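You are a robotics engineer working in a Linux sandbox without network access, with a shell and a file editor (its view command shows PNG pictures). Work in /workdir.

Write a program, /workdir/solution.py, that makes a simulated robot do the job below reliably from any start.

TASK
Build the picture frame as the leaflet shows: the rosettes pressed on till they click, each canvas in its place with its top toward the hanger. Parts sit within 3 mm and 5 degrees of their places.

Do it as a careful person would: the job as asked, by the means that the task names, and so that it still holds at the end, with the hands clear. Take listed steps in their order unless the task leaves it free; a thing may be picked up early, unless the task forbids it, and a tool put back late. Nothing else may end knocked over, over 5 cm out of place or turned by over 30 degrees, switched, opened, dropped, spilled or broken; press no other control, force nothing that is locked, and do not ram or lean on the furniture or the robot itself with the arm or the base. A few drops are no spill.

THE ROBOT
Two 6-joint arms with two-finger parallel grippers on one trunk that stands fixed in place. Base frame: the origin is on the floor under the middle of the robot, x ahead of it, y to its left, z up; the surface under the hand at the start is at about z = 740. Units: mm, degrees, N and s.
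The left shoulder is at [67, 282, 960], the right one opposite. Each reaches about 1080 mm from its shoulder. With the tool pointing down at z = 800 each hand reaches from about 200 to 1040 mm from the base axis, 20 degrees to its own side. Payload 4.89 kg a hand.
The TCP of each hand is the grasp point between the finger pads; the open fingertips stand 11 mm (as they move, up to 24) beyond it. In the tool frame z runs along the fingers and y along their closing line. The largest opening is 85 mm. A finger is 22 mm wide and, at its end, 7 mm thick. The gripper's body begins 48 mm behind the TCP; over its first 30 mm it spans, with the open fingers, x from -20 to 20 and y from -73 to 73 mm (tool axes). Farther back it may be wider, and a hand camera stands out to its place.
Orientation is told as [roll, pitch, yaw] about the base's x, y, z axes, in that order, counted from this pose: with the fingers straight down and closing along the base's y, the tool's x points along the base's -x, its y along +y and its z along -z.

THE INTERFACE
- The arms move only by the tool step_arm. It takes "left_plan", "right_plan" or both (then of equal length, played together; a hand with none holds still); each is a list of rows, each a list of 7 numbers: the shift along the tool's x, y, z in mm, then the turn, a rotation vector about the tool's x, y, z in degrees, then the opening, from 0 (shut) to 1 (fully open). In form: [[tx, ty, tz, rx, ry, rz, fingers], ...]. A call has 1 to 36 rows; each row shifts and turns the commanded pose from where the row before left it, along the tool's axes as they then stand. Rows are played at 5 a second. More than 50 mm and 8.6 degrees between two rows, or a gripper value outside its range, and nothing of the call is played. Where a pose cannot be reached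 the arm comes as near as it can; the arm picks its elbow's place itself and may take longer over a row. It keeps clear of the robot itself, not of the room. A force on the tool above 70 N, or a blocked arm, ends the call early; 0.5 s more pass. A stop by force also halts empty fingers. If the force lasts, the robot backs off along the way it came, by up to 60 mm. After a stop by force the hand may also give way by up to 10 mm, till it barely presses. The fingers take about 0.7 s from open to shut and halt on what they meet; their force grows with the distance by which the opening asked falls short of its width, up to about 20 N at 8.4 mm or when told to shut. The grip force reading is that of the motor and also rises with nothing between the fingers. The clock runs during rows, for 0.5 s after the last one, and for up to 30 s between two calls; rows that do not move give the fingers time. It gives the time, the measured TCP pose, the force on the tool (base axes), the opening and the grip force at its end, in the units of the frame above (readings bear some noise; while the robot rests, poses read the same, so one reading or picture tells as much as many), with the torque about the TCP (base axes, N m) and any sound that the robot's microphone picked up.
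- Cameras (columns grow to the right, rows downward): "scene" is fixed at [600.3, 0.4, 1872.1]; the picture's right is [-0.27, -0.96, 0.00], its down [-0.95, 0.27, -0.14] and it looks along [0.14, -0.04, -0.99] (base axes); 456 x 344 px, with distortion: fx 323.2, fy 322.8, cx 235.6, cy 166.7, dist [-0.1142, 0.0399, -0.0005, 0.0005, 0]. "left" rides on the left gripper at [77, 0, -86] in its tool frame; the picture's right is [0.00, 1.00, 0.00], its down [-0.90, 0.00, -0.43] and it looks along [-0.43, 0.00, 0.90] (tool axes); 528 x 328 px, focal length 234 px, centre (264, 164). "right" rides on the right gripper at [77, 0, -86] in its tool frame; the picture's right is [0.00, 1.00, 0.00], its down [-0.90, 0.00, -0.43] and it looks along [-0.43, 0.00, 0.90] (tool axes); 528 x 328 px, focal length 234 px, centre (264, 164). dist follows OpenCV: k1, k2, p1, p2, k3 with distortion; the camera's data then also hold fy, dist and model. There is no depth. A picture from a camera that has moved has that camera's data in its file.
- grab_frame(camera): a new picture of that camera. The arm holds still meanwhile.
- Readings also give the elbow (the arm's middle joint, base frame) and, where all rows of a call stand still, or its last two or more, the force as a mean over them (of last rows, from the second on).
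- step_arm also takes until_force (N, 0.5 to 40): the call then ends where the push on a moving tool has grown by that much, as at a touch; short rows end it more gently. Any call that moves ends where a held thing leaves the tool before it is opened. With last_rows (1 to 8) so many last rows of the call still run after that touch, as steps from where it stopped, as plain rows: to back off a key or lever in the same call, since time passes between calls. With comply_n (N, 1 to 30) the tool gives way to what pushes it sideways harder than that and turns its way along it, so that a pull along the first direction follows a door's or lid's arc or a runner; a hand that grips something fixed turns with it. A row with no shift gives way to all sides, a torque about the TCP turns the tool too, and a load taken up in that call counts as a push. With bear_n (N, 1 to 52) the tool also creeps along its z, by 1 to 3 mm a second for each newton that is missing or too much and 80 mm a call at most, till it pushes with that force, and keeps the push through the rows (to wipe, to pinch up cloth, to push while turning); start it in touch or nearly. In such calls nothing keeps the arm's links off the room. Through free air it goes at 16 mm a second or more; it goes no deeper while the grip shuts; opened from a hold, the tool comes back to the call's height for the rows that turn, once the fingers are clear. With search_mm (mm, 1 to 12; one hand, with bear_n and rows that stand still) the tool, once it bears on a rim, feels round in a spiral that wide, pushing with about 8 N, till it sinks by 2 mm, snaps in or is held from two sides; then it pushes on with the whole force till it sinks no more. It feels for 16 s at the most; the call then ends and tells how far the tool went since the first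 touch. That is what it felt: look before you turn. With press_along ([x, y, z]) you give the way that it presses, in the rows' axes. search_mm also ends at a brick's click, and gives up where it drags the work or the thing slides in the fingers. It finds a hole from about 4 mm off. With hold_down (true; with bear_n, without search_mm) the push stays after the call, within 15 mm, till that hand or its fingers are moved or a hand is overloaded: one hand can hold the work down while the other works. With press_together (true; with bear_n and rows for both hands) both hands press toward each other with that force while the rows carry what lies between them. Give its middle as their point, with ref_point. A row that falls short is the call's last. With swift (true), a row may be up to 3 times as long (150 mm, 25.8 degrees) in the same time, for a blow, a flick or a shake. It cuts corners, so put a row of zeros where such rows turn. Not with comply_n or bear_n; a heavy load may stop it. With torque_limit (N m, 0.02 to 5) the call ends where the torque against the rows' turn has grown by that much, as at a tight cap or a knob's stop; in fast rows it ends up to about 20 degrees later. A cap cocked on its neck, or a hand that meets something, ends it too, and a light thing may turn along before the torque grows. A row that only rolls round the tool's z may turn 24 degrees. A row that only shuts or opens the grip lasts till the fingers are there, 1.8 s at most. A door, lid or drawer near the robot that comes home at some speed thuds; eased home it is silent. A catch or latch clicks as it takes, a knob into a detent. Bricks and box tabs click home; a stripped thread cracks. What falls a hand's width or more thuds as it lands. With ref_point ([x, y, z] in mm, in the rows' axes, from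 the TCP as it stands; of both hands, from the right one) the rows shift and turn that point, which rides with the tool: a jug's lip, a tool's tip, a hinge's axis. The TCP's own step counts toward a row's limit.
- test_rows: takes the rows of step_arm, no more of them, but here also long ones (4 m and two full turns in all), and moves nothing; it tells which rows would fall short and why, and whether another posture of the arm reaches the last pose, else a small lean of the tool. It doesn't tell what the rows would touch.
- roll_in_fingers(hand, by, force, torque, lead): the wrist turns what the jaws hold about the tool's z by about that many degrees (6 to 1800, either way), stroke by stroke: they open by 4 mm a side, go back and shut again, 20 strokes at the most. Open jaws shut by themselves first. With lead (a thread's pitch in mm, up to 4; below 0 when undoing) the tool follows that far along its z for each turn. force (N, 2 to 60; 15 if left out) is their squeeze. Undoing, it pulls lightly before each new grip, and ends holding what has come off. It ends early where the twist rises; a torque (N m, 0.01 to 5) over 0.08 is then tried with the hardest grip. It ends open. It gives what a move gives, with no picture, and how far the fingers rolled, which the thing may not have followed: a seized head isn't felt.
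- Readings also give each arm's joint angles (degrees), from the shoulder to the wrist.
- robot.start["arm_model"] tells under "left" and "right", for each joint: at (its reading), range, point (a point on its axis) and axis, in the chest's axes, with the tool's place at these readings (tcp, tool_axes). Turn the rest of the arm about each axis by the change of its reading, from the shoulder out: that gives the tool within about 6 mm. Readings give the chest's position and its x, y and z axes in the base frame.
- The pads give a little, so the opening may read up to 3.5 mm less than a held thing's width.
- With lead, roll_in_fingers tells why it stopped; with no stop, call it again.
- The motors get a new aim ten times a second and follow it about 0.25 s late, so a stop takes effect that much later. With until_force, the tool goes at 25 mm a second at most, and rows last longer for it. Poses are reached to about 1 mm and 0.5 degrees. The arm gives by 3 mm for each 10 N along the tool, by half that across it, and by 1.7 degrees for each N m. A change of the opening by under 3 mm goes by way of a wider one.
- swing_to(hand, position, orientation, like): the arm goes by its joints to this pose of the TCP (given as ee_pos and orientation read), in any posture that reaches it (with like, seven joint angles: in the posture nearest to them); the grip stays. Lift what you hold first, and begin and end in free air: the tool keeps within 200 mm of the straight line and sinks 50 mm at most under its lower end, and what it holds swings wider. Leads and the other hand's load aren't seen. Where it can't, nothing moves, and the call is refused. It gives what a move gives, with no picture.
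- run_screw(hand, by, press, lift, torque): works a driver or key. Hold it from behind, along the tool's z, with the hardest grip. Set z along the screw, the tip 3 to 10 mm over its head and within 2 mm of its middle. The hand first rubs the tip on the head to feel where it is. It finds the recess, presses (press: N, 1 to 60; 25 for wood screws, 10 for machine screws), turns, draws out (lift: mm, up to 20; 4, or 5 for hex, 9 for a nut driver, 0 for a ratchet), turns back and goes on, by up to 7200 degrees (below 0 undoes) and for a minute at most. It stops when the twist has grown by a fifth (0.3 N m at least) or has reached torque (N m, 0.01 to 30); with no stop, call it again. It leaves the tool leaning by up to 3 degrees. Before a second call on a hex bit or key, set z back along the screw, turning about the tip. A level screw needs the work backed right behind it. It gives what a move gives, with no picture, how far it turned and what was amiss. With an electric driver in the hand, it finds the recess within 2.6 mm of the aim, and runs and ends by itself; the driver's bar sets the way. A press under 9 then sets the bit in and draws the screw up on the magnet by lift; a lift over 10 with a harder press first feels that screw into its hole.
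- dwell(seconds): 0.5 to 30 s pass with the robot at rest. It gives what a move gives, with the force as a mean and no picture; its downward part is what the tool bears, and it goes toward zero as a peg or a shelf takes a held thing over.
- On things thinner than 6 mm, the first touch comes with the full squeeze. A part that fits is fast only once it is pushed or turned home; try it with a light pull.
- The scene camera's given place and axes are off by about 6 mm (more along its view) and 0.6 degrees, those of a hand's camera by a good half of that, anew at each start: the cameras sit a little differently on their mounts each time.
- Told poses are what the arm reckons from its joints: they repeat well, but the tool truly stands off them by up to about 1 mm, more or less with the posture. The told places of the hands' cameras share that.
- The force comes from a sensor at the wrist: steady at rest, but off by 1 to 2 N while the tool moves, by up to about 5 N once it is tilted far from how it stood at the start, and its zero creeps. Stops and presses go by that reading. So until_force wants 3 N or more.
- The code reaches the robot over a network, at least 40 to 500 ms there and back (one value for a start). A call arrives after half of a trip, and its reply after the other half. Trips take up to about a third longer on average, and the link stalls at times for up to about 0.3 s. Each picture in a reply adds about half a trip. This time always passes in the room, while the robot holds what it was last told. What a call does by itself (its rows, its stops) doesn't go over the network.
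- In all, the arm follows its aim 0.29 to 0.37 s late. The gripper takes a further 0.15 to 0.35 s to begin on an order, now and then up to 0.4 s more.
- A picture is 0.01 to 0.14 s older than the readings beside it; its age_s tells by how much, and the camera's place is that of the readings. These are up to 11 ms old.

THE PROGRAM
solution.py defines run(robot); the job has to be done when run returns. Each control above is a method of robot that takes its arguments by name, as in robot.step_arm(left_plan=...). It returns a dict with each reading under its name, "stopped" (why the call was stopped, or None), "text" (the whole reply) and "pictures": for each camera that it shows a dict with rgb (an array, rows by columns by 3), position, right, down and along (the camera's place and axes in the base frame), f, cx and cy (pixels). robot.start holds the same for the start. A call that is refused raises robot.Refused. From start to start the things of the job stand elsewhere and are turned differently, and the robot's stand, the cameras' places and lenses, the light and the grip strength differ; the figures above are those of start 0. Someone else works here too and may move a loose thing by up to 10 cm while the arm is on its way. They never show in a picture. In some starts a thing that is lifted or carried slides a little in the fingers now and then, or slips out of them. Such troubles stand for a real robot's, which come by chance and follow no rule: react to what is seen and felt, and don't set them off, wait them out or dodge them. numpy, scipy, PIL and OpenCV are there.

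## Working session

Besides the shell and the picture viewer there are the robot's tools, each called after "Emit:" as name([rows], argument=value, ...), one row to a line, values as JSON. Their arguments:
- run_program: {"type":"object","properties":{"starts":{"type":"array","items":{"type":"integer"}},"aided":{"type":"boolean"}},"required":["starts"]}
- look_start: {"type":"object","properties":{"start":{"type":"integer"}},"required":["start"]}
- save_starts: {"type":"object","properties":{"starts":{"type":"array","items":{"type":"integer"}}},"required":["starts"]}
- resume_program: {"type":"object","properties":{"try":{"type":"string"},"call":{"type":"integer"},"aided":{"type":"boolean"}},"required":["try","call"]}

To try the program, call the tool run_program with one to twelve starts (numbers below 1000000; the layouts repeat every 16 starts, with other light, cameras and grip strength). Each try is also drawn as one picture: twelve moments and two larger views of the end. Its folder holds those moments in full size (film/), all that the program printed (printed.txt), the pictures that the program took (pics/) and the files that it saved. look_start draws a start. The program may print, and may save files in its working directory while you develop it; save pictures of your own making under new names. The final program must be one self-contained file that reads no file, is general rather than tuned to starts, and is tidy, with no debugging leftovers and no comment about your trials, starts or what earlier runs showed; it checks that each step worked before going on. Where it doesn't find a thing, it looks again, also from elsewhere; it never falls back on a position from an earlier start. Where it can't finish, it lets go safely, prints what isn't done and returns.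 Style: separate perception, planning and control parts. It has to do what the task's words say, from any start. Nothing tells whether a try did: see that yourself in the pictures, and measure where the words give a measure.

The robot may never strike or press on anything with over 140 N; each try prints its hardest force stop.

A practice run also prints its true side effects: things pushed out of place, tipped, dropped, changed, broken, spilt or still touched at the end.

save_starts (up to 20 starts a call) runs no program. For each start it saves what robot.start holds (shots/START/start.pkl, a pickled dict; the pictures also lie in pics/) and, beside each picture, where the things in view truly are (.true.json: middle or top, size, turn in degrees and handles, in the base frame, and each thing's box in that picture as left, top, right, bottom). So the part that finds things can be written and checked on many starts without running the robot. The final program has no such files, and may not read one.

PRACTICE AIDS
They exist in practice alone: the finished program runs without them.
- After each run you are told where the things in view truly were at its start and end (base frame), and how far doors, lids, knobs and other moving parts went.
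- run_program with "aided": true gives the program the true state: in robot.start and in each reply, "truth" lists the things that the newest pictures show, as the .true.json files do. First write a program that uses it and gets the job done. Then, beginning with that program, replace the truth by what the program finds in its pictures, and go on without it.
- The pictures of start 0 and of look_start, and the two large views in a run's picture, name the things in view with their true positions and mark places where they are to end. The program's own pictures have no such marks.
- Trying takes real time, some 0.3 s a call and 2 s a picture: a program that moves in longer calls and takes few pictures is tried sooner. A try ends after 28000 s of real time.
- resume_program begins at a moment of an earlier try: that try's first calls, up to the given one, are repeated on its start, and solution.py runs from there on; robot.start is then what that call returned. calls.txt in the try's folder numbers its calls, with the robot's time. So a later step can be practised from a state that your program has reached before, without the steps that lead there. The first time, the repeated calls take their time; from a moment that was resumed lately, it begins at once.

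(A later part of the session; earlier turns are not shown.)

View /workdir/tmp/a.png

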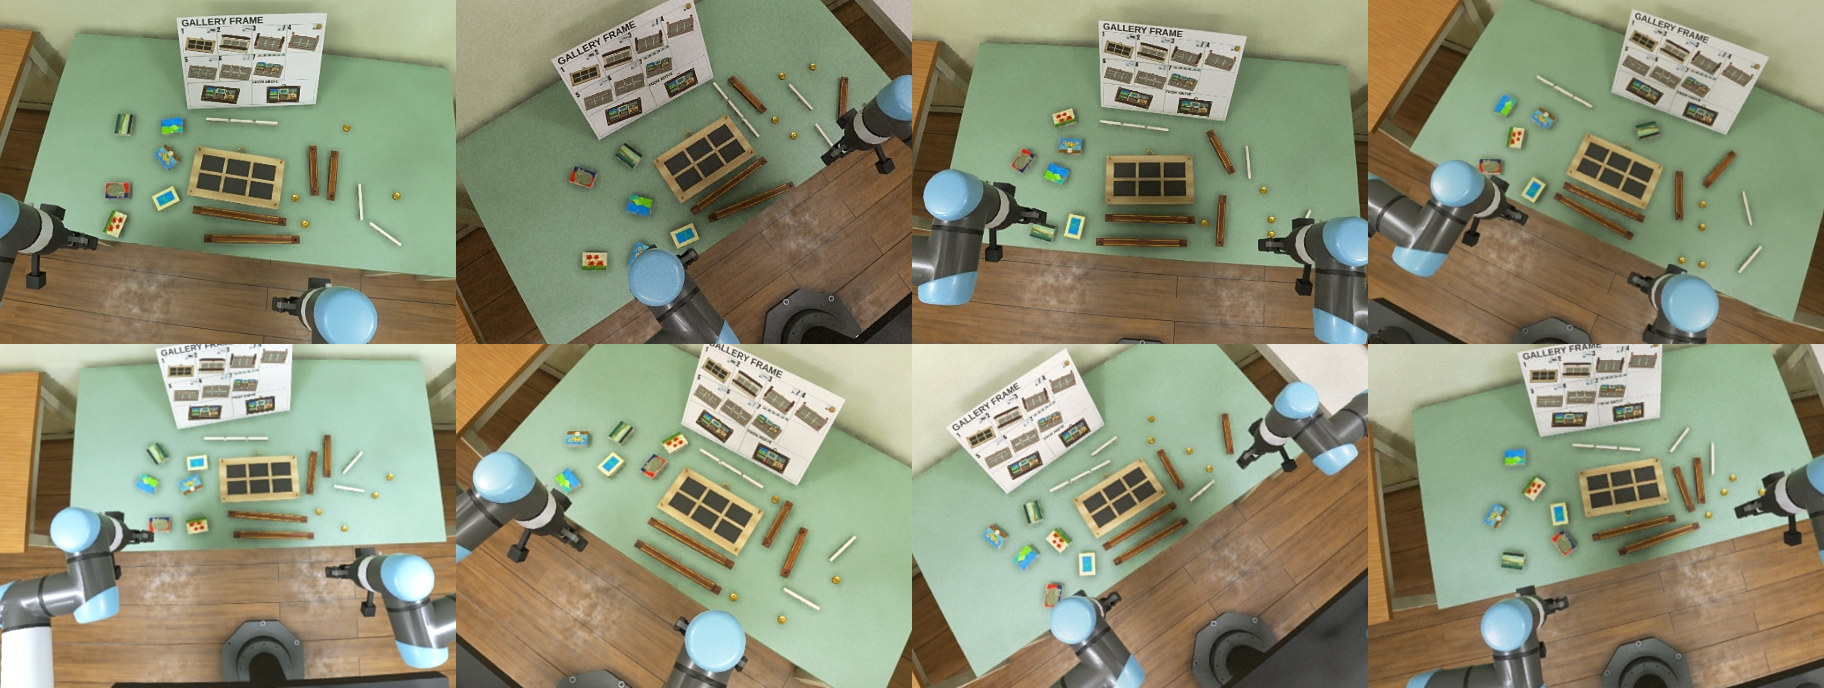

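View /workdir/tmp/b.png

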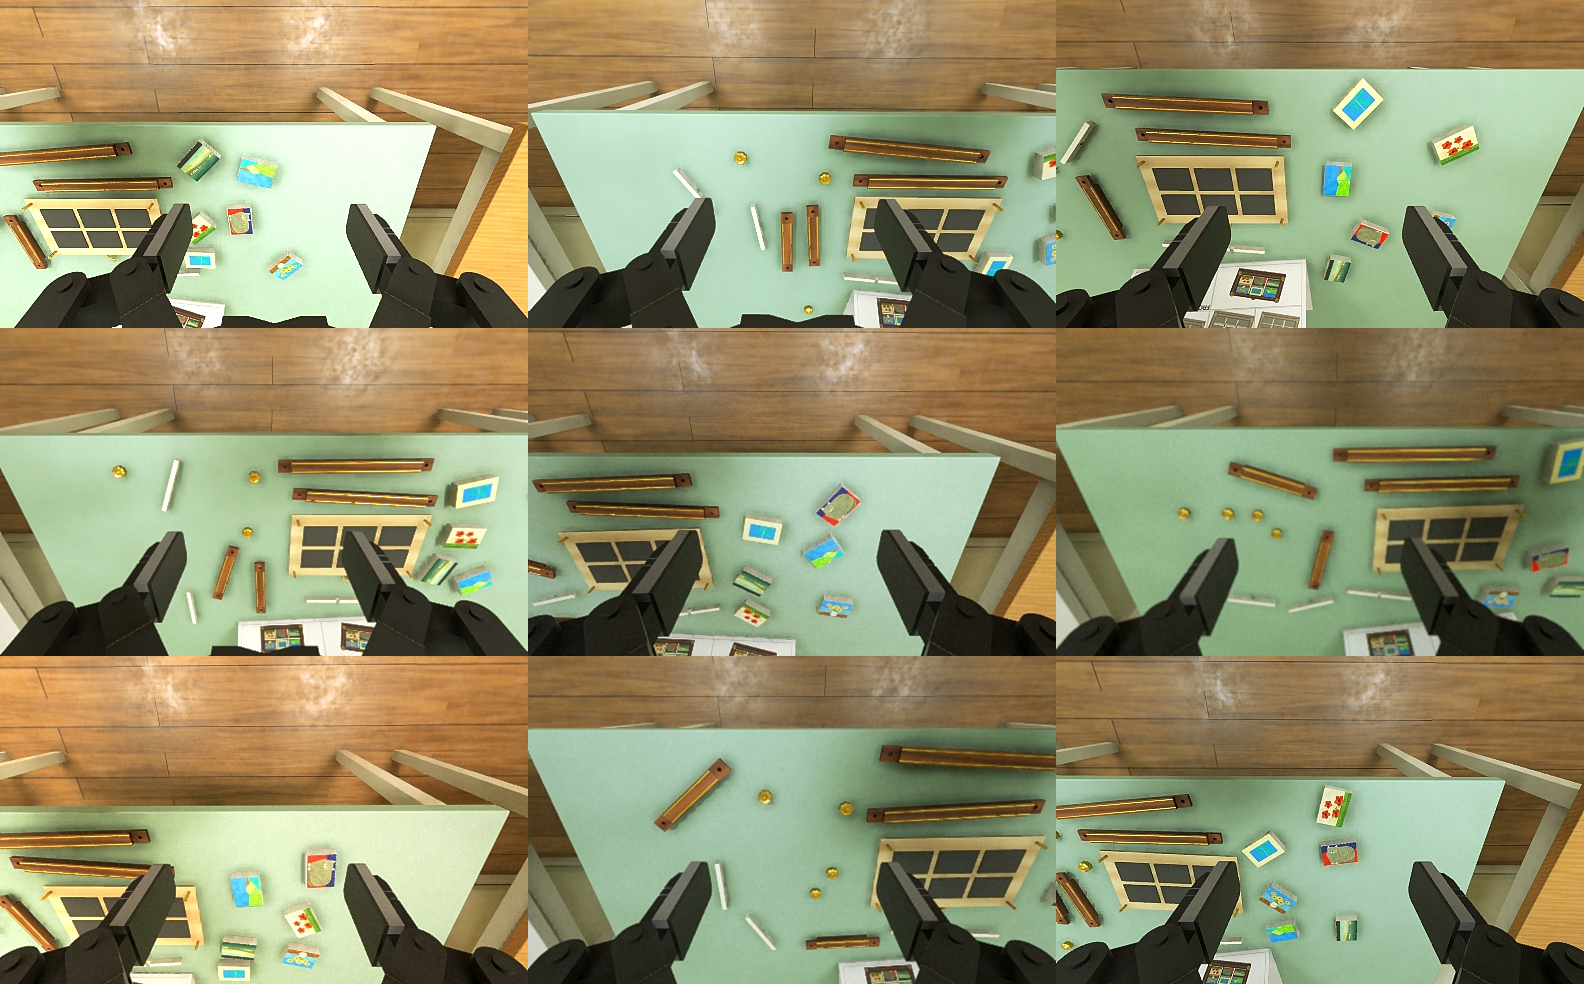

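```bash
cd /workdir; cat > tmp/lf.py <<'E'
import pickle,cv2,numpy as np
d=pickle.load(open('shots/0/start.pkl','rb'));p=d['pictures']['scene']
K=np.array([[p['f'],0,p['cx']],[0,p['fy'],p['cy']],[0,0,1]])
def ray(u,v):
    x,y=cv2.undistortPoints(np.array([[[u,v]]],float),K,p['dist'])[0,0]
    return p['right']*x+p['down']*y+p['along']
for u,v in [(145,80),(256,68),(118,1)]:
    r=ray(u,v)
    for z in (740,900,1000): print(u,v,(p['position']+r*(z-p['position'][2])/r[2]).round())
E
python3 tmp/lf.py
cat > xlib.py <<'E'
import numpy as np, pickle, time
from scipy.spatial.transform import Rotation as Rot
R0=np.diag([-1.,1,-1])
def ori(roll=0,pitch=0,yaw=0): return Rot.from_euler('xyz',[roll,pitch,yaw],degrees=True).as_matrix()@R0
class X:
    def __init__(s,robot):
        s.r=robot; s.last=robot.start; s.open={'left':1.,'right':1.}; s.n=0; s.store=[]
    def pose(s,h): return np.array(s.last[h+'_ee_pos'],float), ori(*s.last[h+'_orientation'])
    def move(s,h,p,R,op=None,step=40,rstep=8,hold=0,**kw):
        p0,Ra=s.pose(h); p=np.array(p,float)
        if op is not None: s.open[h]=op
        rv=Rot.from_matrix(Ra.T@R).as_rotvec()
        n=int(max(1,np.ceil(np.linalg.norm(p-p0)/step),np.ceil(np.degrees(np.linalg.norm(rv))/rstep)))
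        rows=[];Rc=Ra
        for i in range(n):
            rows.append([*map(float,Rc.T@((p-p0)/n)),*map(float,np.degrees(rv)/n),s.open[h]])
            Rc=Rc@Rot.from_rotvec(rv/n).as_matrix()
        rows+= [[0,0,0,0,0,0,s.open[h]]]*hold
        for i in range(0,len(rows),36):
            s.last=s.r.step_arm(**{h+'_plan':rows[i:i+36]},**kw)
        q,Rq=s.pose(h)
        print(h,'->',p.round(1),'err',(q-p).round(1),'rot',np.degrees(Rot.from_matrix(R.T@Rq).as_rotvec()).round(2),'stop',s.last['stopped'],'F',s.last[h+'_force'],'gap',s.last[h+'_finger_gap'],'t',s.last['clock'],list(s.last.get('pictures',{})))
        return s.last
    def snap(s,h,name):
        r=s.r.grab_frame(camera=h)
        pic=r['pictures'][h]
        pickle.dump({'pic':pic,'read':{k:v for k,v in s.last.items() if k!='pictures'},'reply':{k:v for k,v in r.items() if k!='pictures'}},open(f'{name}.pkl','wb'))
        return pic
    def look(s,h,target,dist,R,name):
        along=R@np.array([-0.43,0,0.903]); cam=np.array(target,float)-along*dist
        s.move(h,cam-R@np.array([77,0,-86.]),R,hold=1)
        return s.snap(h,name)
E
cat > ex1.py <<'E'
def run(robot):
    x=X(robot)
    print(robot.start.get('truth'))
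    r=x.move('right',[700,-250,1050],ori())
    print(r['text'])
    print(r.keys())
    x.move('left',[620,450,1064],ori())
    x.look('right',[1200,-20,880],330,ori(0,-35,0),'leaf0')
    print(x.last['text'])
    for i,(yy,zz) in enumerate([(130,950),(20,950),(-90,950),(-170,950),(130,880),(20,880),(-90,880),(80,800),(-100,800)]):
        xx=1130+(zz-740)*0.45
        x.look('right',[xx,yy,zz],215,ori(0,-30,0),f'leaf{i+1}')
    x.move('right',[800,-50,950],ori())
E
cat xlib.py ex1.py > solution.py
```

```text
145 80 [1167.  195.  740.]
145 80 [1087.  168.  900.]
145 80 [1037.  151. 1000.]
256 68 [1099. -218.  740.]
256 68 [1029. -187.  900.]
256 68 [ 985. -168. 1000.]
118 1 [1532.  230.  740.]
118 1 [1401.  198.  900.]
118 1 [1318.  177. 1000.]
```

```bash
cd /workdir; cat > ex1.py <<'E'
def run(robot):
    x=X(robot)
    print(robot.start.get('truth'))
    r=x.move('right',[700,-250,1050],ori())
    print(r['text'])
    print(r.keys())
    x.move('left',[620,500,1064],ori())
    def L(yy,zz): return [1133+(zz-740)*0.577+(yy+11)*0.165,yy,zz]
    x.look('right',L(-11,870),330,ori(0,-35,-9),'leaf0')
    print(x.last['text'])
    for i,(yy,zz) in enumerate([(110,930),(0,930),(-110,930),(-110,860),(0,860),(110,860),(90,790),(-110,790)]):
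        x.look('right',L(yy,zz),175,ori(0,-35,-9),f'leaf{i+1}')
    x.move('right',[800,-50,950],ori())
E
cat xlib.py ex1.py > solution.py
```

```text
(no output)
```

Emit:
run_program(starts=[0], aided=true)

```text
start 0: the program ran to its end; ended at 16 s after 21 calls; force stops 0; side effects: none; picture: runs/003_start0/film.png
truly, at the start (base frame, mm): backing board middle [906.0, -50.0, 754.0], turned -90.0 degrees; long frame rail middle [715.0, -81.0, 747.0], turned -85.0 degrees; short frame rail middle [936.0, -232.0, 747.0], turned 2.0 degrees; long frame rail middle [782.0, -15.0, 747.0], turned -89.0 degrees; short frame rail middle [917.0, -326.0, 747.0], turned -41.0 degrees; long divider middle [1041.0, 38.0, 746.0], turned -86.0 degrees; short divider middle [751.0, -367.0, 746.0], turned -122.0 degrees; short divider middle [716.0, -512.0, 746.0], turned 74.0 degrees; small hill canvas middle [751.0, 299.0, 749.0], turned -105.0 degrees; small palm canvas middle [982.0, 162.0, 749.0], turned 88.0 degrees; small sunflower canvas middle [1008.0, 365.0, 749.0], turned -40.0 degrees; small harbour canvas middle [726.0, 188.0, 749.0], turned 136.0 degrees; small cat canvas middle [867.0, 262.0, 749.0], turned 4.0 degrees; small poppy canvas middle [891.0, 165.0, 749.0], turned 132.0 degrees; corner rosette middle [787.0, -267.0, 747.0], turned -52.0 degrees; corner rosette middle [975.0, -495.0, 747.0], turned 52.0 degrees
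truly, at the end (base frame, mm): backing board middle [906.0, -50.0, 754.0], turned -90.0 degrees; long frame rail middle [715.0, -81.0, 747.0], turned -85.0 degrees; short frame rail middle [936.0, -232.0, 747.0], turned 2.0 degrees; long frame rail middle [782.0, -15.0, 747.0], turned -89.0 degrees; short frame rail middle [917.0, -326.0, 747.0], turned -41.0 degrees; long divider middle [1041.0, 38.0, 746.0], turned -86.0 degrees; short divider middle [751.0, -367.0, 746.0], turned -122.0 degrees; short divider middle [716.0, -512.0, 746.0], turned 74.0 degrees; small hill canvas middle [751.0, 299.0, 749.0], turned -105.0 degrees; small palm canvas middle [982.0, 162.0, 749.0], turned 88.0 degrees; small sunflower canvas middle [1008.0, 365.0, 749.0], turned -40.0 degrees; small harbour canvas middle [726.0, 188.0, 749.0], turned 136.0 degrees; small cat canvas middle [867.0, 262.0, 749.0], turned 4.0 degrees; small poppy canvas middle [891.0, 165.0, 749.0], turned 132.0 degrees; corner rosette middle [787.0, -267.0, 747.0], turned -52.0 degrees; corner rosette middle [975.0, -495.0, 747.0], turned 52.0 degrees
moment', 'right_finger_gap', 'right_gripper_force', 'right_joint angles', 'right_elbow', "right joints allow a turn about the tool's z of", 'chest position', 'chest axes', 'truth', 'pictures'])
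left -> [ 620.  500. 1064.] err [-0.2  0.6 -0.1] rot [ 0.4 -0.1  0. ] stop None F [0.0, -0.9, 0.0] gap 85.0 t 2.8 []
right -> [1035.4   16.3 1006.4] err [-70.7 -54.7   7.2] rot [-0.7   7.09 -1.82] stop None F [-0.6, 0.8, 1.1] gap 85.0 t 5.4 []
clock: 5.4
left_ee_pos: [619.8, 500.5, 1063.8]
left_orientation: [-0.2, -0.1, 0.1]
left_force: [0.2, -0.2, 0.1]
left_moment: [0.05, 0.02, 0.01]
left_finger_gap: 85.0
left_gripper_force: 0.0
left_joint angles: [-22.0, 8.7, 0.0, 92.2, 100.9, 89.8, -21.9]
left_elbow: [121.9, 437.9, 1380.1]
right_ee_pos: [964.7, -38.4, 1013.6]
right_orientation: [-0.4, -27.9, -6.9]
right_force: [-0.6, 0.8, 1.1]
right_moment: [-0.04, 0.0, 0.02]
right_finger_gap: 85.0
right_gripper_force: 0.0
right_joint angles: [17.9, 73.3, 0.0, 1.5, 100.4, 101.6, 22.2]
right_elbow: [445.1, -288.0, 1082.0]
right hand out of reach, approached as far as the arm can: row 9 (row 9: joint 3 at its end (1 is at the shoulder); short by 12.0 mm and 1.0 degrees)
right joints allow a turn about the tool's z of: [150.0, -190.0]
chest position: [0.1, -0.0, 960.1]
chest axes: [[1.0, 0.0001, -0.0001], [-0.0001, 1.0, -0.0001], [0.0001, 0.0001, 1.0]]
right -> [1223.2  116.2  990. ] err [-257.2 -154.9   23.6] rot [-0.9  6.8 -1.8] stop None F [-0.1, 1.1, 1.1] gap 85.0 t 6.5 []
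right -> [1205.1    6.2  990. ] err [-238.8  -44.4   23.3] rot [-0.9  6.8 -1.8] stop None F [-0.4, 1.0, 1.1] gap 85.0 t 7.6 []
right -> [1186.9 -103.8  990. ] err [-218.1   63.5   23. ] rot [-0.91  6.3  -1.8 ] stop None F [-0.6, 1.0, 1.4] gap 85.0 t 8.7 []
right -> [1146.5 -103.8  920. ] err [-175.    61.6   90.6] rot [-0.96  6.1  -1.88] stop None F [-0.2, 1.1, 1.1] gap 85.0 t 9.8 []
right -> [1164.7    6.2  920. ] err [-191.3  -49.1   88.5] rot [-1.41  6.11 -1.59] stop None F [-0.3, 1.1, 1.3] gap 85.0 t 11.0 []
right -> [1182.8  116.2  920. ] err [-209.2 -156.7   88. ] rot [-1.31  5.6  -1.59] stop None F [-0.8, 0.5, 1.3] gap 85.0 t 12.1 []
right -> [1139.1   96.2  850. ] err [-164.3 -136.2  154.8] rot [-1.31  5.6  -1.59] stop None F [-0.6, 0.6, 1.1] gap 85.0 t 13.2 []
right -> [1106.1 -103.8  850. ] err [-124.3   59.1  144.6] rot [-1.37  5.1  -1.67] stop None F [-0.5, 0.9, 1.2] gap 85.0 t 14.3 []
right -> [800. -50. 950.] err [0.1 0.2 0. ] rot [-0.2 -0.4  0.1] stop None F [-0.2, 0.1, -0.1] gap 85.0 t 16.4 []
```

```bash
cd /workdir; ls runs/003_start0 runs/003_start0/pics; head -c 1500 runs/003_start0/calls.txt; python3 - <<'E'
import pickle,cv2
d=pickle.load(open('runs/003_start0/leaf0.pkl','rb'))
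cv2.imwrite('tmp/a.png',cv2.resize(d['pic']['rgb'][::-1,::-1,::-1],None,fx=3,fy=3,interpolation=cv2.INTER_CUBIC))
print(d['reply'].keys()); print(d['reply']['text'])
E
grep -v "^\[{" runs/003_start0/printed.txt | head -24
```

```text
runs/003_start0:
calls.txt
film
film.png
leaf0.pkl
leaf1.pkl
leaf2.pkl
leaf3.pkl
leaf4.pkl
leaf5.pkl
leaf6.pkl
leaf7.pkl
leaf8.pkl
pics
printed.txt
solution.py

runs/003_start0/pics:
000_left.json
000_left.png
000_right.json
000_right.png
000_scene.json
000_scene.png
005_right.json
005_right.png
007_right.json
007_right.png
009_right.json
009_right.png
011_right.json
011_right.png
013_right.json
013_right.png
016_right.json
016_right.png
018_right.json
018_right.png
020_right.json
020_right.png
022_right.json
022_right.png
1 1.1 s step_arm
2 2.8 s step_arm
3 5.4 s step_arm
4 5.5 s grab_frame
5 6.5 s step_arm
6 6.6 s grab_frame
7 7.6 s step_arm
8 7.7 s grab_frame
9 8.7 s step_arm
10 8.8 s grab_frame
11 9.8 s step_arm
12 9.9 s grab_frame
13 11.0 s step_arm
14 11.1 s grab_frame
15 12.1 s step_arm
16 12.2 s grab_frame
17 13.2 s step_arm
18 13.3 s grab_frame
19 14.3 s step_arm
20 14.5 s grab_frame
21 16.4 s step_arm
dict_keys(['stopped', 'text', 'taken', 'truth'])
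taken
right -> [ 700. -250. 1050.] err [-0.6  0.4 -0.1] rot [-0.1  0.   0. ] stop None F [0.1, -0.3, -0.1] gap 85.0 t 1.1 []
clock: 1.1
left_ee_pos: [620.2, 315.4, 1064.3]
left_orientation: [-0.2, 0.0, 0.1]
left_force: [0.0, 0.2, 0.1]
left_moment: [-0.03, 0.0, 0.01]
left_finger_gap: 85.0
left_gripper_force: 0.0
left_joint angles: [-3.1, 9.3, 0.0, 91.4, 100.7, 89.8, -3.0]
left_elbow: [129.1, 417.0, 1378.8]
right_ee_pos: [699.4, -249.6, 1049.9]
right_orientation: [0.1, 0.0, 0.0]
right_force: [0.1, -0.3, -0.1]
right_moment: [0.03, 0.01, 0.01]
right_finger_gap: 85.0
right_gripper_force: 0.0
right_joint angles: [3.2, 22.2, 0.0, 76.8, 99.0, 89.9, 3.2]
right_elbow: [219.9, -404.1, 1352.9]
right joints allow a turn about the tool's z of: [170.0, -170.0]
chest position: [0.0, -0.1, 960.1]
chest axes: [[1.0, 0.0, 0.0], [0.0, 1.0, 0.0], [0.0, 0.0, 1.0]]
dict_keys(['stopped', 'text', 'clock', 'left_ee_pos', 'left_orientation', 'left_force', 'left_moment', 'left_finger_gap', 'left_gripper_force', 'left_joint angles', 'left_elbow', 'right_ee_pos', 'right_orientation', 'right_force', 'right_moment', 'right_finger_gap', 'right_gripper_force', 'right_joint angles', 'right_elbow', "right joints allow a turn about the tool's z of", 'chest position', 'chest axes', 'truth', 'pictures'])
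left -> [ 620.  500. 1064.] err [-0.2  0.6 -0.1] rot [ 0.4 -0.1  0. ] stop None F [0.0, -0.9, 0.0] gap 85.0 t 2.8 []
right -> [1035.4   16.3 1006.4] err [-70.7 -54.7   7.2] rot [-0.7   7.09 -1.82] stop None F [-0.6, 0.8, 1.1] gap 85.0 t 5.4 []
```

View /workdir/tmp/a.png

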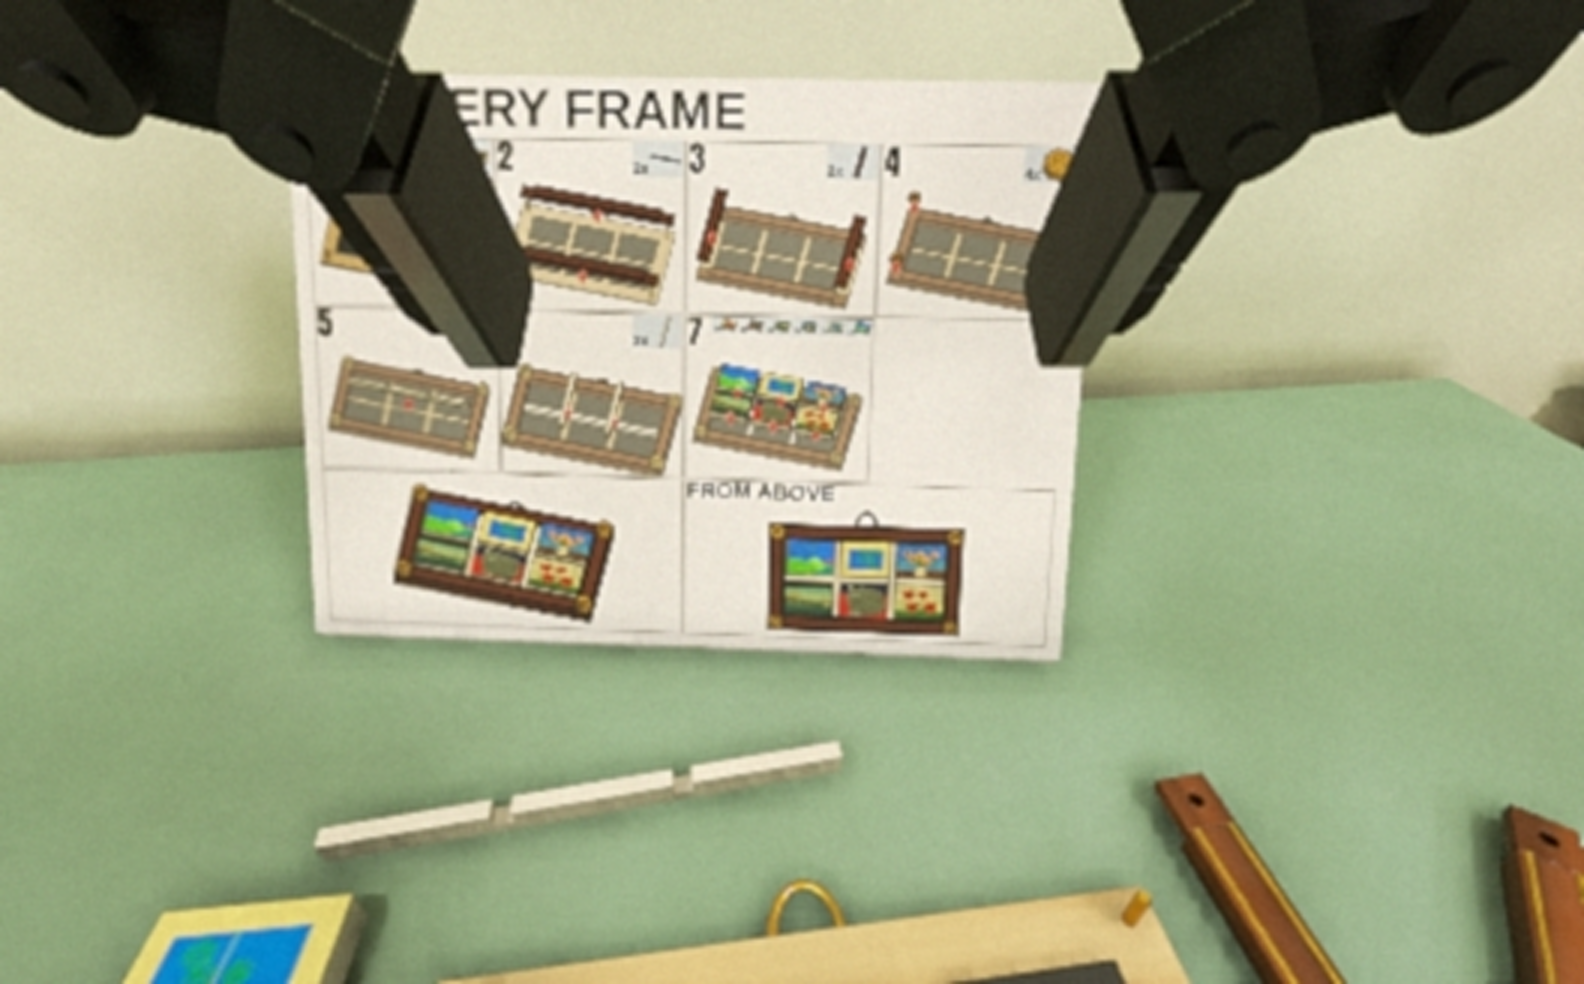

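```bash
cd /workdir; cat >> xlib.py <<'E'
def ik(h,p,R):
    """returns (stretch mm, joints)"""
    sg=1 if h=='left' else -1
    s=np.array([60,420*sg,960.]); a=R[:,2]
    w=np.array(p,float)-242*a-s
    r=np.hypot(w[0],w[1]); 
    phi=np.arctan2(w[1],w[0])+sg*np.arcsin(133.3/r)
    u=np.array([np.cos(phi),np.sin(phi),0]); n=np.array([-np.sin(phi),np.cos(phi),0])
    e=np.cross(a,n); e/=np.linalg.norm(e)
    q=w-99.7*e
    return np.hypot(q@u,q[2]), np.degrees(phi), np.degrees(np.arccos(np.clip(n@a,-1,1)))
E
python3 - <<'E'
exec(open('xlib.py').read())
print(ik('right',[964.7,-38.4,1013.6],ori(-.4,-27.9,-6.9)))
print(ik('left',[620.2,315.5,1064.3],ori()), np.sqrt(425**2+392.2**2+2*425*392.2*np.cos(np.radians(91.4))))
def L(yy,zz): return np.array([1133+(zz-740)*0.577+(yy+11)*0.165,yy,zz])
for h,yy,zz in [('right',-110,790),('right',-110,860),('right',-110,930),('right',0,900),('left',110,930),('left',110,860),('left',90,790)]:
    best=None
    for pit in range(-80,-20,5):
      for az in range(-40,41,10):
        R=Rot.from_euler('z',az,degrees=True).as_matrix()@ori(0,pit,0)
        for flip in (0,1):
          Rr=R@Rot.from_euler('z',180*flip,degrees=True).as_matrix()
          for d in range(130,400,10):
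            along=Rr@np.array([-0.43,0,0.903]); p=L(yy,zz)-along*d-Rr@np.array([77,0,-86.])
            if ik(h,p,Rr)[0]<812 and p[2]>800:
                nrm=np.array([.855,-.14,-.5])
                sc=d/np.sqrt(max(.01,along@nrm))
                if best is None or sc<best[0]: best=(round(sc),d,pit,az,flip,p.round())
                break
    print(h,yy,zz,best)
E
```

```text
(np.float64(817.6808855656824), np.float64(17.95190495403109), np.float64(101.71179336287831))
(np.float64(571.2800457407719), np.float64(2.9611771063664993), np.float64(90.0)) 571.2275245200025
right -110 790 (175, 160, -60, 20, 1, array([1094., -129.,  812.]))
right -110 860 (216, 210, -75, 10, 1, array([1091., -127.,  900.]))
right -110 930 (256, 250, -80, 10, 1, array([1096., -133.,  984.]))
right 0 900 (305, 290, -80, 20, 1, array([1072.,  -56.,  978.]))
left 110 930 (293, 270, -65, -20, 0, array([1113.,  165.,  961.]))
left 110 860 (252, 250, -80, -20, 1, array([1098.,  155.,  914.]))
left 90 790 (219, 210, -55, -20, 0, array([1092.,  122.,  839.]))
```

```bash
cd /workdir; cat > ex1.py <<'E'
def Rz(a): return Rot.from_euler('z',a,degrees=True).as_matrix()
def run(robot):
    x=X(robot)
    x.move('left',[620,520,1000],ori())
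    x.move('right',[900,-200,950],Rz(10)@ori(0,-45,0))
    x.move('right',[1080,-125,860],Rz(10)@ori(0,-55,0),hold=1); x.snap('right','leafA')
    x.move('right',[1085,-130,950],Rz(10)@ori(0,-70,0),hold=1); x.snap('right','leafB')
    x.move('right',[850,-250,900],ori(0,-30,0))
    def top(h,t,name,yaw=0,z=790,fw=25):
        R=ori(0,0,yaw); p=np.array([t[0],t[1],z])+Rz(yaw)@np.array([fw,0,0])
        x.move(h,p,R,hold=1); x.snap(h,name)
    def side(h,t,name,yaw=0,z=805,fw=25):
        R=ori(0,-45,yaw); p=np.array([t[0],t[1],z])+Rz(yaw)@np.array([fw,0,0])
        x.move(h,p,R,hold=1); x.snap(h,name)
    x.move('right',[850,-250,850],ori())
    top('right',(850,-205),'t_peg_short')
    top('right',(787,-267),'t_ros')
    top('right',(727,-200),'t_long')
    top('right',(750,-367),'t_sdiv',-32)
    top('right',(716,-512),'t_sdiv2',-16)
    top('right',(850,-100),'t_board',0,820)
    x.move('right',[800,-300,860],ori(0,-45,0))
    side('right',(787,-267),'s_ros')
    side('right',(727,-200),'s_long')
    side('right',(727,-220),'s_long_end',80)
    side('right',(830,-178),'s_peg',20,815)
    side('right',(870,-240),'s_short',70)
    side('right',(860,-280),'s_short_end',-30)
    side('right',(750,-367),'s_sdiv',-32)
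    side('right',(716,-512),'s_sdiv2',-16)
    x.move('right',[700,-450,950],ori())
    x.move('left',[751,299,900],ori())
    top('left',(751,299),'t_hill',-15)
    top('left',(726,188),'t_harbour',46)
    top('left',(867,262),'t_cat',4)
    top('left',(891,165),'t_poppy',-48)
    x.move('left',[900,165,860],ori(0,-25,-20))
    x.move('left',[985,162,800],ori(0,-25,-20),hold=1); x.snap('left','t_palm')
    x.move('left',[1020,365,800],ori(0,-25,0),hold=1); x.snap('left','t_sun')
    x.move('left',[1000,200,860],ori(0,-45,-20))
    x.move('left',[1020,85,815],ori(0,-50,-20),hold=1); x.snap('left','s_ldiv')
    x.move('left',[1085,125,860],ori(0,-55,-20),hold=1); x.snap('left','leafC')
    x.move('left',[1100,155,950],ori(0,-65,-20),hold=1); x.snap('left','leafD')
    x.move('left',[800,300,900],ori(0,-45,0))
    side('left',(751,299),'s_hill',-15,815)
    x.move('left',[700,400,950],ori())
E
cat xlib.py ex1.py > solution.py; cat > show.py <<'E'
import pickle,cv2,sys,numpy as np
d=sys.argv[1]; k=float(sys.argv[2]); cols=int(sys.argv[3]); ims=[]
for n in sys.argv[4:]:
    if n.endswith('.png'): im=cv2.imread(f'{d}/{n}')
    else: im=pickle.load(open(f'{d}/{n}.pkl','rb'))['pic']['rgb'][:,:,::-1]
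    if im.shape[1]==528: im=im[::-1,::-1]
    else: im=cv2.resize(im,(528,328))
    im=cv2.resize(im,None,fx=k,fy=k,interpolation=cv2.INTER_CUBIC)
    cv2.putText(im,n,(5,20),0,.6,(255,0,255),2); ims.append(im)
while len(ims)%cols: ims.append(ims[0]*0)
cv2.imwrite('tmp/a.png',np.vstack([np.hstack(ims[i:i+cols]) for i in range(0,len(ims),cols)]))
E
```

```text
(no output)
```

Emit:
run_program(starts=[0])

```text
start 0: the program ran to its end; ended at 83 s after 63 calls; force stops 0; side effects: none; picture: runs/004_start0/film.png
truly, at the start (base frame, mm): backing board middle [906.0, -50.0, 754.0], turned -90.0 degrees; long frame rail middle [715.0, -81.0, 747.0], turned -85.0 degrees; short frame rail middle [936.0, -232.0, 747.0], turned 2.0 degrees; long frame rail middle [782.0, -15.0, 747.0], turned -89.0 degrees; short frame rail middle [917.0, -326.0, 747.0], turned -41.0 degrees; long divider middle [1041.0, 38.0, 746.0], turned -86.0 degrees; short divider middle [751.0, -367.0, 746.0], turned -122.0 degrees; short divider middle [716.0, -512.0, 746.0], turned 74.0 degrees; small hill canvas middle [751.0, 299.0, 749.0], turned -105.0 degrees; small palm canvas middle [982.0, 162.0, 749.0], turned 88.0 degrees; small sunflower canvas middle [1008.0, 365.0, 749.0], turned -40.0 degrees; small harbour canvas middle [726.0, 188.0, 749.0], turned 136.0 degrees; small cat canvas middle [867.0, 262.0, 749.0], turned 4.0 degrees; small poppy canvas middle [891.0, 165.0, 749.0], turned 132.0 degrees; corner rosette middle [787.0, -267.0, 747.0], turned -52.0 degrees; corner rosette middle [975.0, -495.0, 747.0], turned 52.0 degrees
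truly, at the end (base frame, mm): backing board middle [906.0, -50.0, 754.0], turned -90.0 degrees; long frame rail middle [715.0, -81.0, 747.0], turned -85.0 degrees; short frame rail middle [936.0, -232.0, 747.0], turned 2.0 degrees; long frame rail middle [782.0, -15.0, 747.0], turned -89.0 degrees; short frame rail middle [917.0, -326.0, 747.0], turned -41.0 degrees; long divider middle [1041.0, 38.0, 746.0], turned -86.0 degrees; short divider middle [751.0, -367.0, 746.0], turned -122.0 degrees; short divider middle [716.0, -512.0, 746.0], turned 74.0 degrees; small hill canvas middle [751.0, 299.0, 749.0], turned -105.0 degrees; small palm canvas middle [982.0, 162.0, 749.0], turned 88.0 degrees; small sunflower canvas middle [1008.0, 365.0, 749.0], turned -40.0 degrees; small harbour canvas middle [726.0, 188.0, 749.0], turned 136.0 degrees; small cat canvas middle [867.0, 262.0, 749.0], turned 4.0 degrees; small poppy canvas middle [891.0, 165.0, 749.0], turned 132.0 degrees; corner rosette middle [787.0, -267.0, 747.0], turned -52.0 degrees; corner rosette middle [975.0, -495.0, 747.0], turned 52.0 degrees
9.4  815. ] err [-0.5  0.8  0.1] rot [-0.17 -0.1  -0.07] stop None F [-0.1, 1.5, 2.5] gap 85.0 t 38.2 []
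right -> [ 878.6 -216.5  805. ] err [ 0.3 -0.3 -0.1] rot [-0.02  0.2   0.28] stop None F [0.6, 1.8, 2.7] gap 85.0 t 40.7 []
right -> [ 881.7 -292.5  805. ] err [ 0.4 -0.2  0.5] rot [-0.28 -0.5  -0.28] stop None F [-1.6, 1.2, 1.0] gap 85.0 t 44.4 []
right -> [ 771.2 -380.2  805. ] err [-0.5 -0.1 -0.5] rot [ 0.2  0.3 -0. ] stop None F [-1.6, 1.1, 0.6] gap 85.0 t 46.4 []
right -> [ 740.  -518.9  805. ] err [-0.2  0.7 -0.1] rot [ 0.03 -0.1  -0.07] stop None F [-1.1, 1.5, 1.3] gap 85.0 t 48.3 []
right -> [ 700. -450.  950.] err [-0.4 -0.2 -0.1] rot [-0.2 -0.2  0.2] stop None F [0.2, -0.1, -0.3] gap 85.0 t 50.4 []
left -> [751. 299. 900.] err [-0.4 -1.1 -0.5] rot [ 0.1  0.1 -0. ] stop None F [0.2, 0.4, 0.3] gap 85.0 t 52.7 []
left -> [775.1 292.5 790. ] err [-0.7  1.2 -0.1] rot [-0.3 -0.2  0.2] stop None F [-0.3, 0.0, 0.2] gap 85.0 t 54.2 []
left -> [743.4 206.  790. ] err [ 0.2  0.8 -0.1] rot [-0.3 -0.1 -0. ] stop None F [0.5, -0.1, -0.2] gap 85.0 t 56.9 []
left -> [891.9 263.7 790. ] err [ 0.2  0.2 -0.6] rot [ 0.2  0.1 -0.1] stop None F [0.3, -0.7, 0.0] gap 85.0 t 59.2 []
left -> [907.7 146.4 790. ] err [ 0.1 -0.4  0. ] rot [ 0.1  0.2 -0.1] stop None F [0.1, -0.3, -0.2] gap 85.0 t 61.8 []
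left -> [900. 165. 860.] err [-0.1  0.6 -0.4] rot [-0.06 -0.3   0.09] stop None F [-0.4, -2.7, -0.3] gap 85.0 t 63.7 []
left -> [985. 162. 800.] err [-0.6 -0.5 -0.1] rot [-0.02 -0.    0.18] stop None F [-1.0, -2.4, -0.1] gap 85.0 t 65.2 []
left -> [1020.  365.  800.] err [ 0.1  0.8 -0.8] rot [ 0.06 -0.   -0.09] stop None F [0.5, -2.9, 0.4] gap 85.0 t 67.5 []
left -> [1000.  200.  860.] err [0.3 0.3 0.5] rot [ 0.06 -0.   -0.14] stop None F [-0.6, -3.6, 0.2] gap 85.0 t 70.3 []
left -> [1020.   85.  815.] err [0.2 0.3 0.1] rot [-0.05  0.3   0.13] stop None F [-0.7, -3.8, 0.1] gap 85.0 t 72.0 []
left -> [1085.  125.  860.] err [-0.4 -1.2  0. ] rot [-0.05 -0.1   0.17] stop None F [-0.6, -4.6, 0.3] gap 85.0 t 74.6 []
left -> [1100.  155.  950.] err [-0.3 -0.1 -0.3] rot [-0.08 -0.2  -0.08] stop None F [-0.7, -5.1, -0.3] gap 85.0 t 76.3 []
left -> [800. 300. 900.] err [0.  0.8 0.2] rot [ 0.17 -0.2   0.07] stop None F [0.6, -3.8, 0.3] gap 85.0 t 79.1 []
left -> [775.1 292.5 815. ] err [-0.6 -0.7  0.4] rot [-0.1  0.2  0. ] stop None F [-0.4, -3.9, 0.5] gap 85.0 t 80.6 []
left -> [700. 400. 950.] err [ 0.7  0.6 -0.6] rot [0.5 0.2 0.1] stop None F [0.5, -0.5, -0.5] gap 85.0 t 82.7 []
```

```bash
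cd /workdir; python3 show.py runs/004_start0 1.8 2 leafA leafB leafC leafD; cp tmp/a.png tmp/b.png;  python3 show.py runs/004_start0 1.8 2 t_peg_short t_ros t_long t_board s_ros s_long
```

```text
(no output)
```

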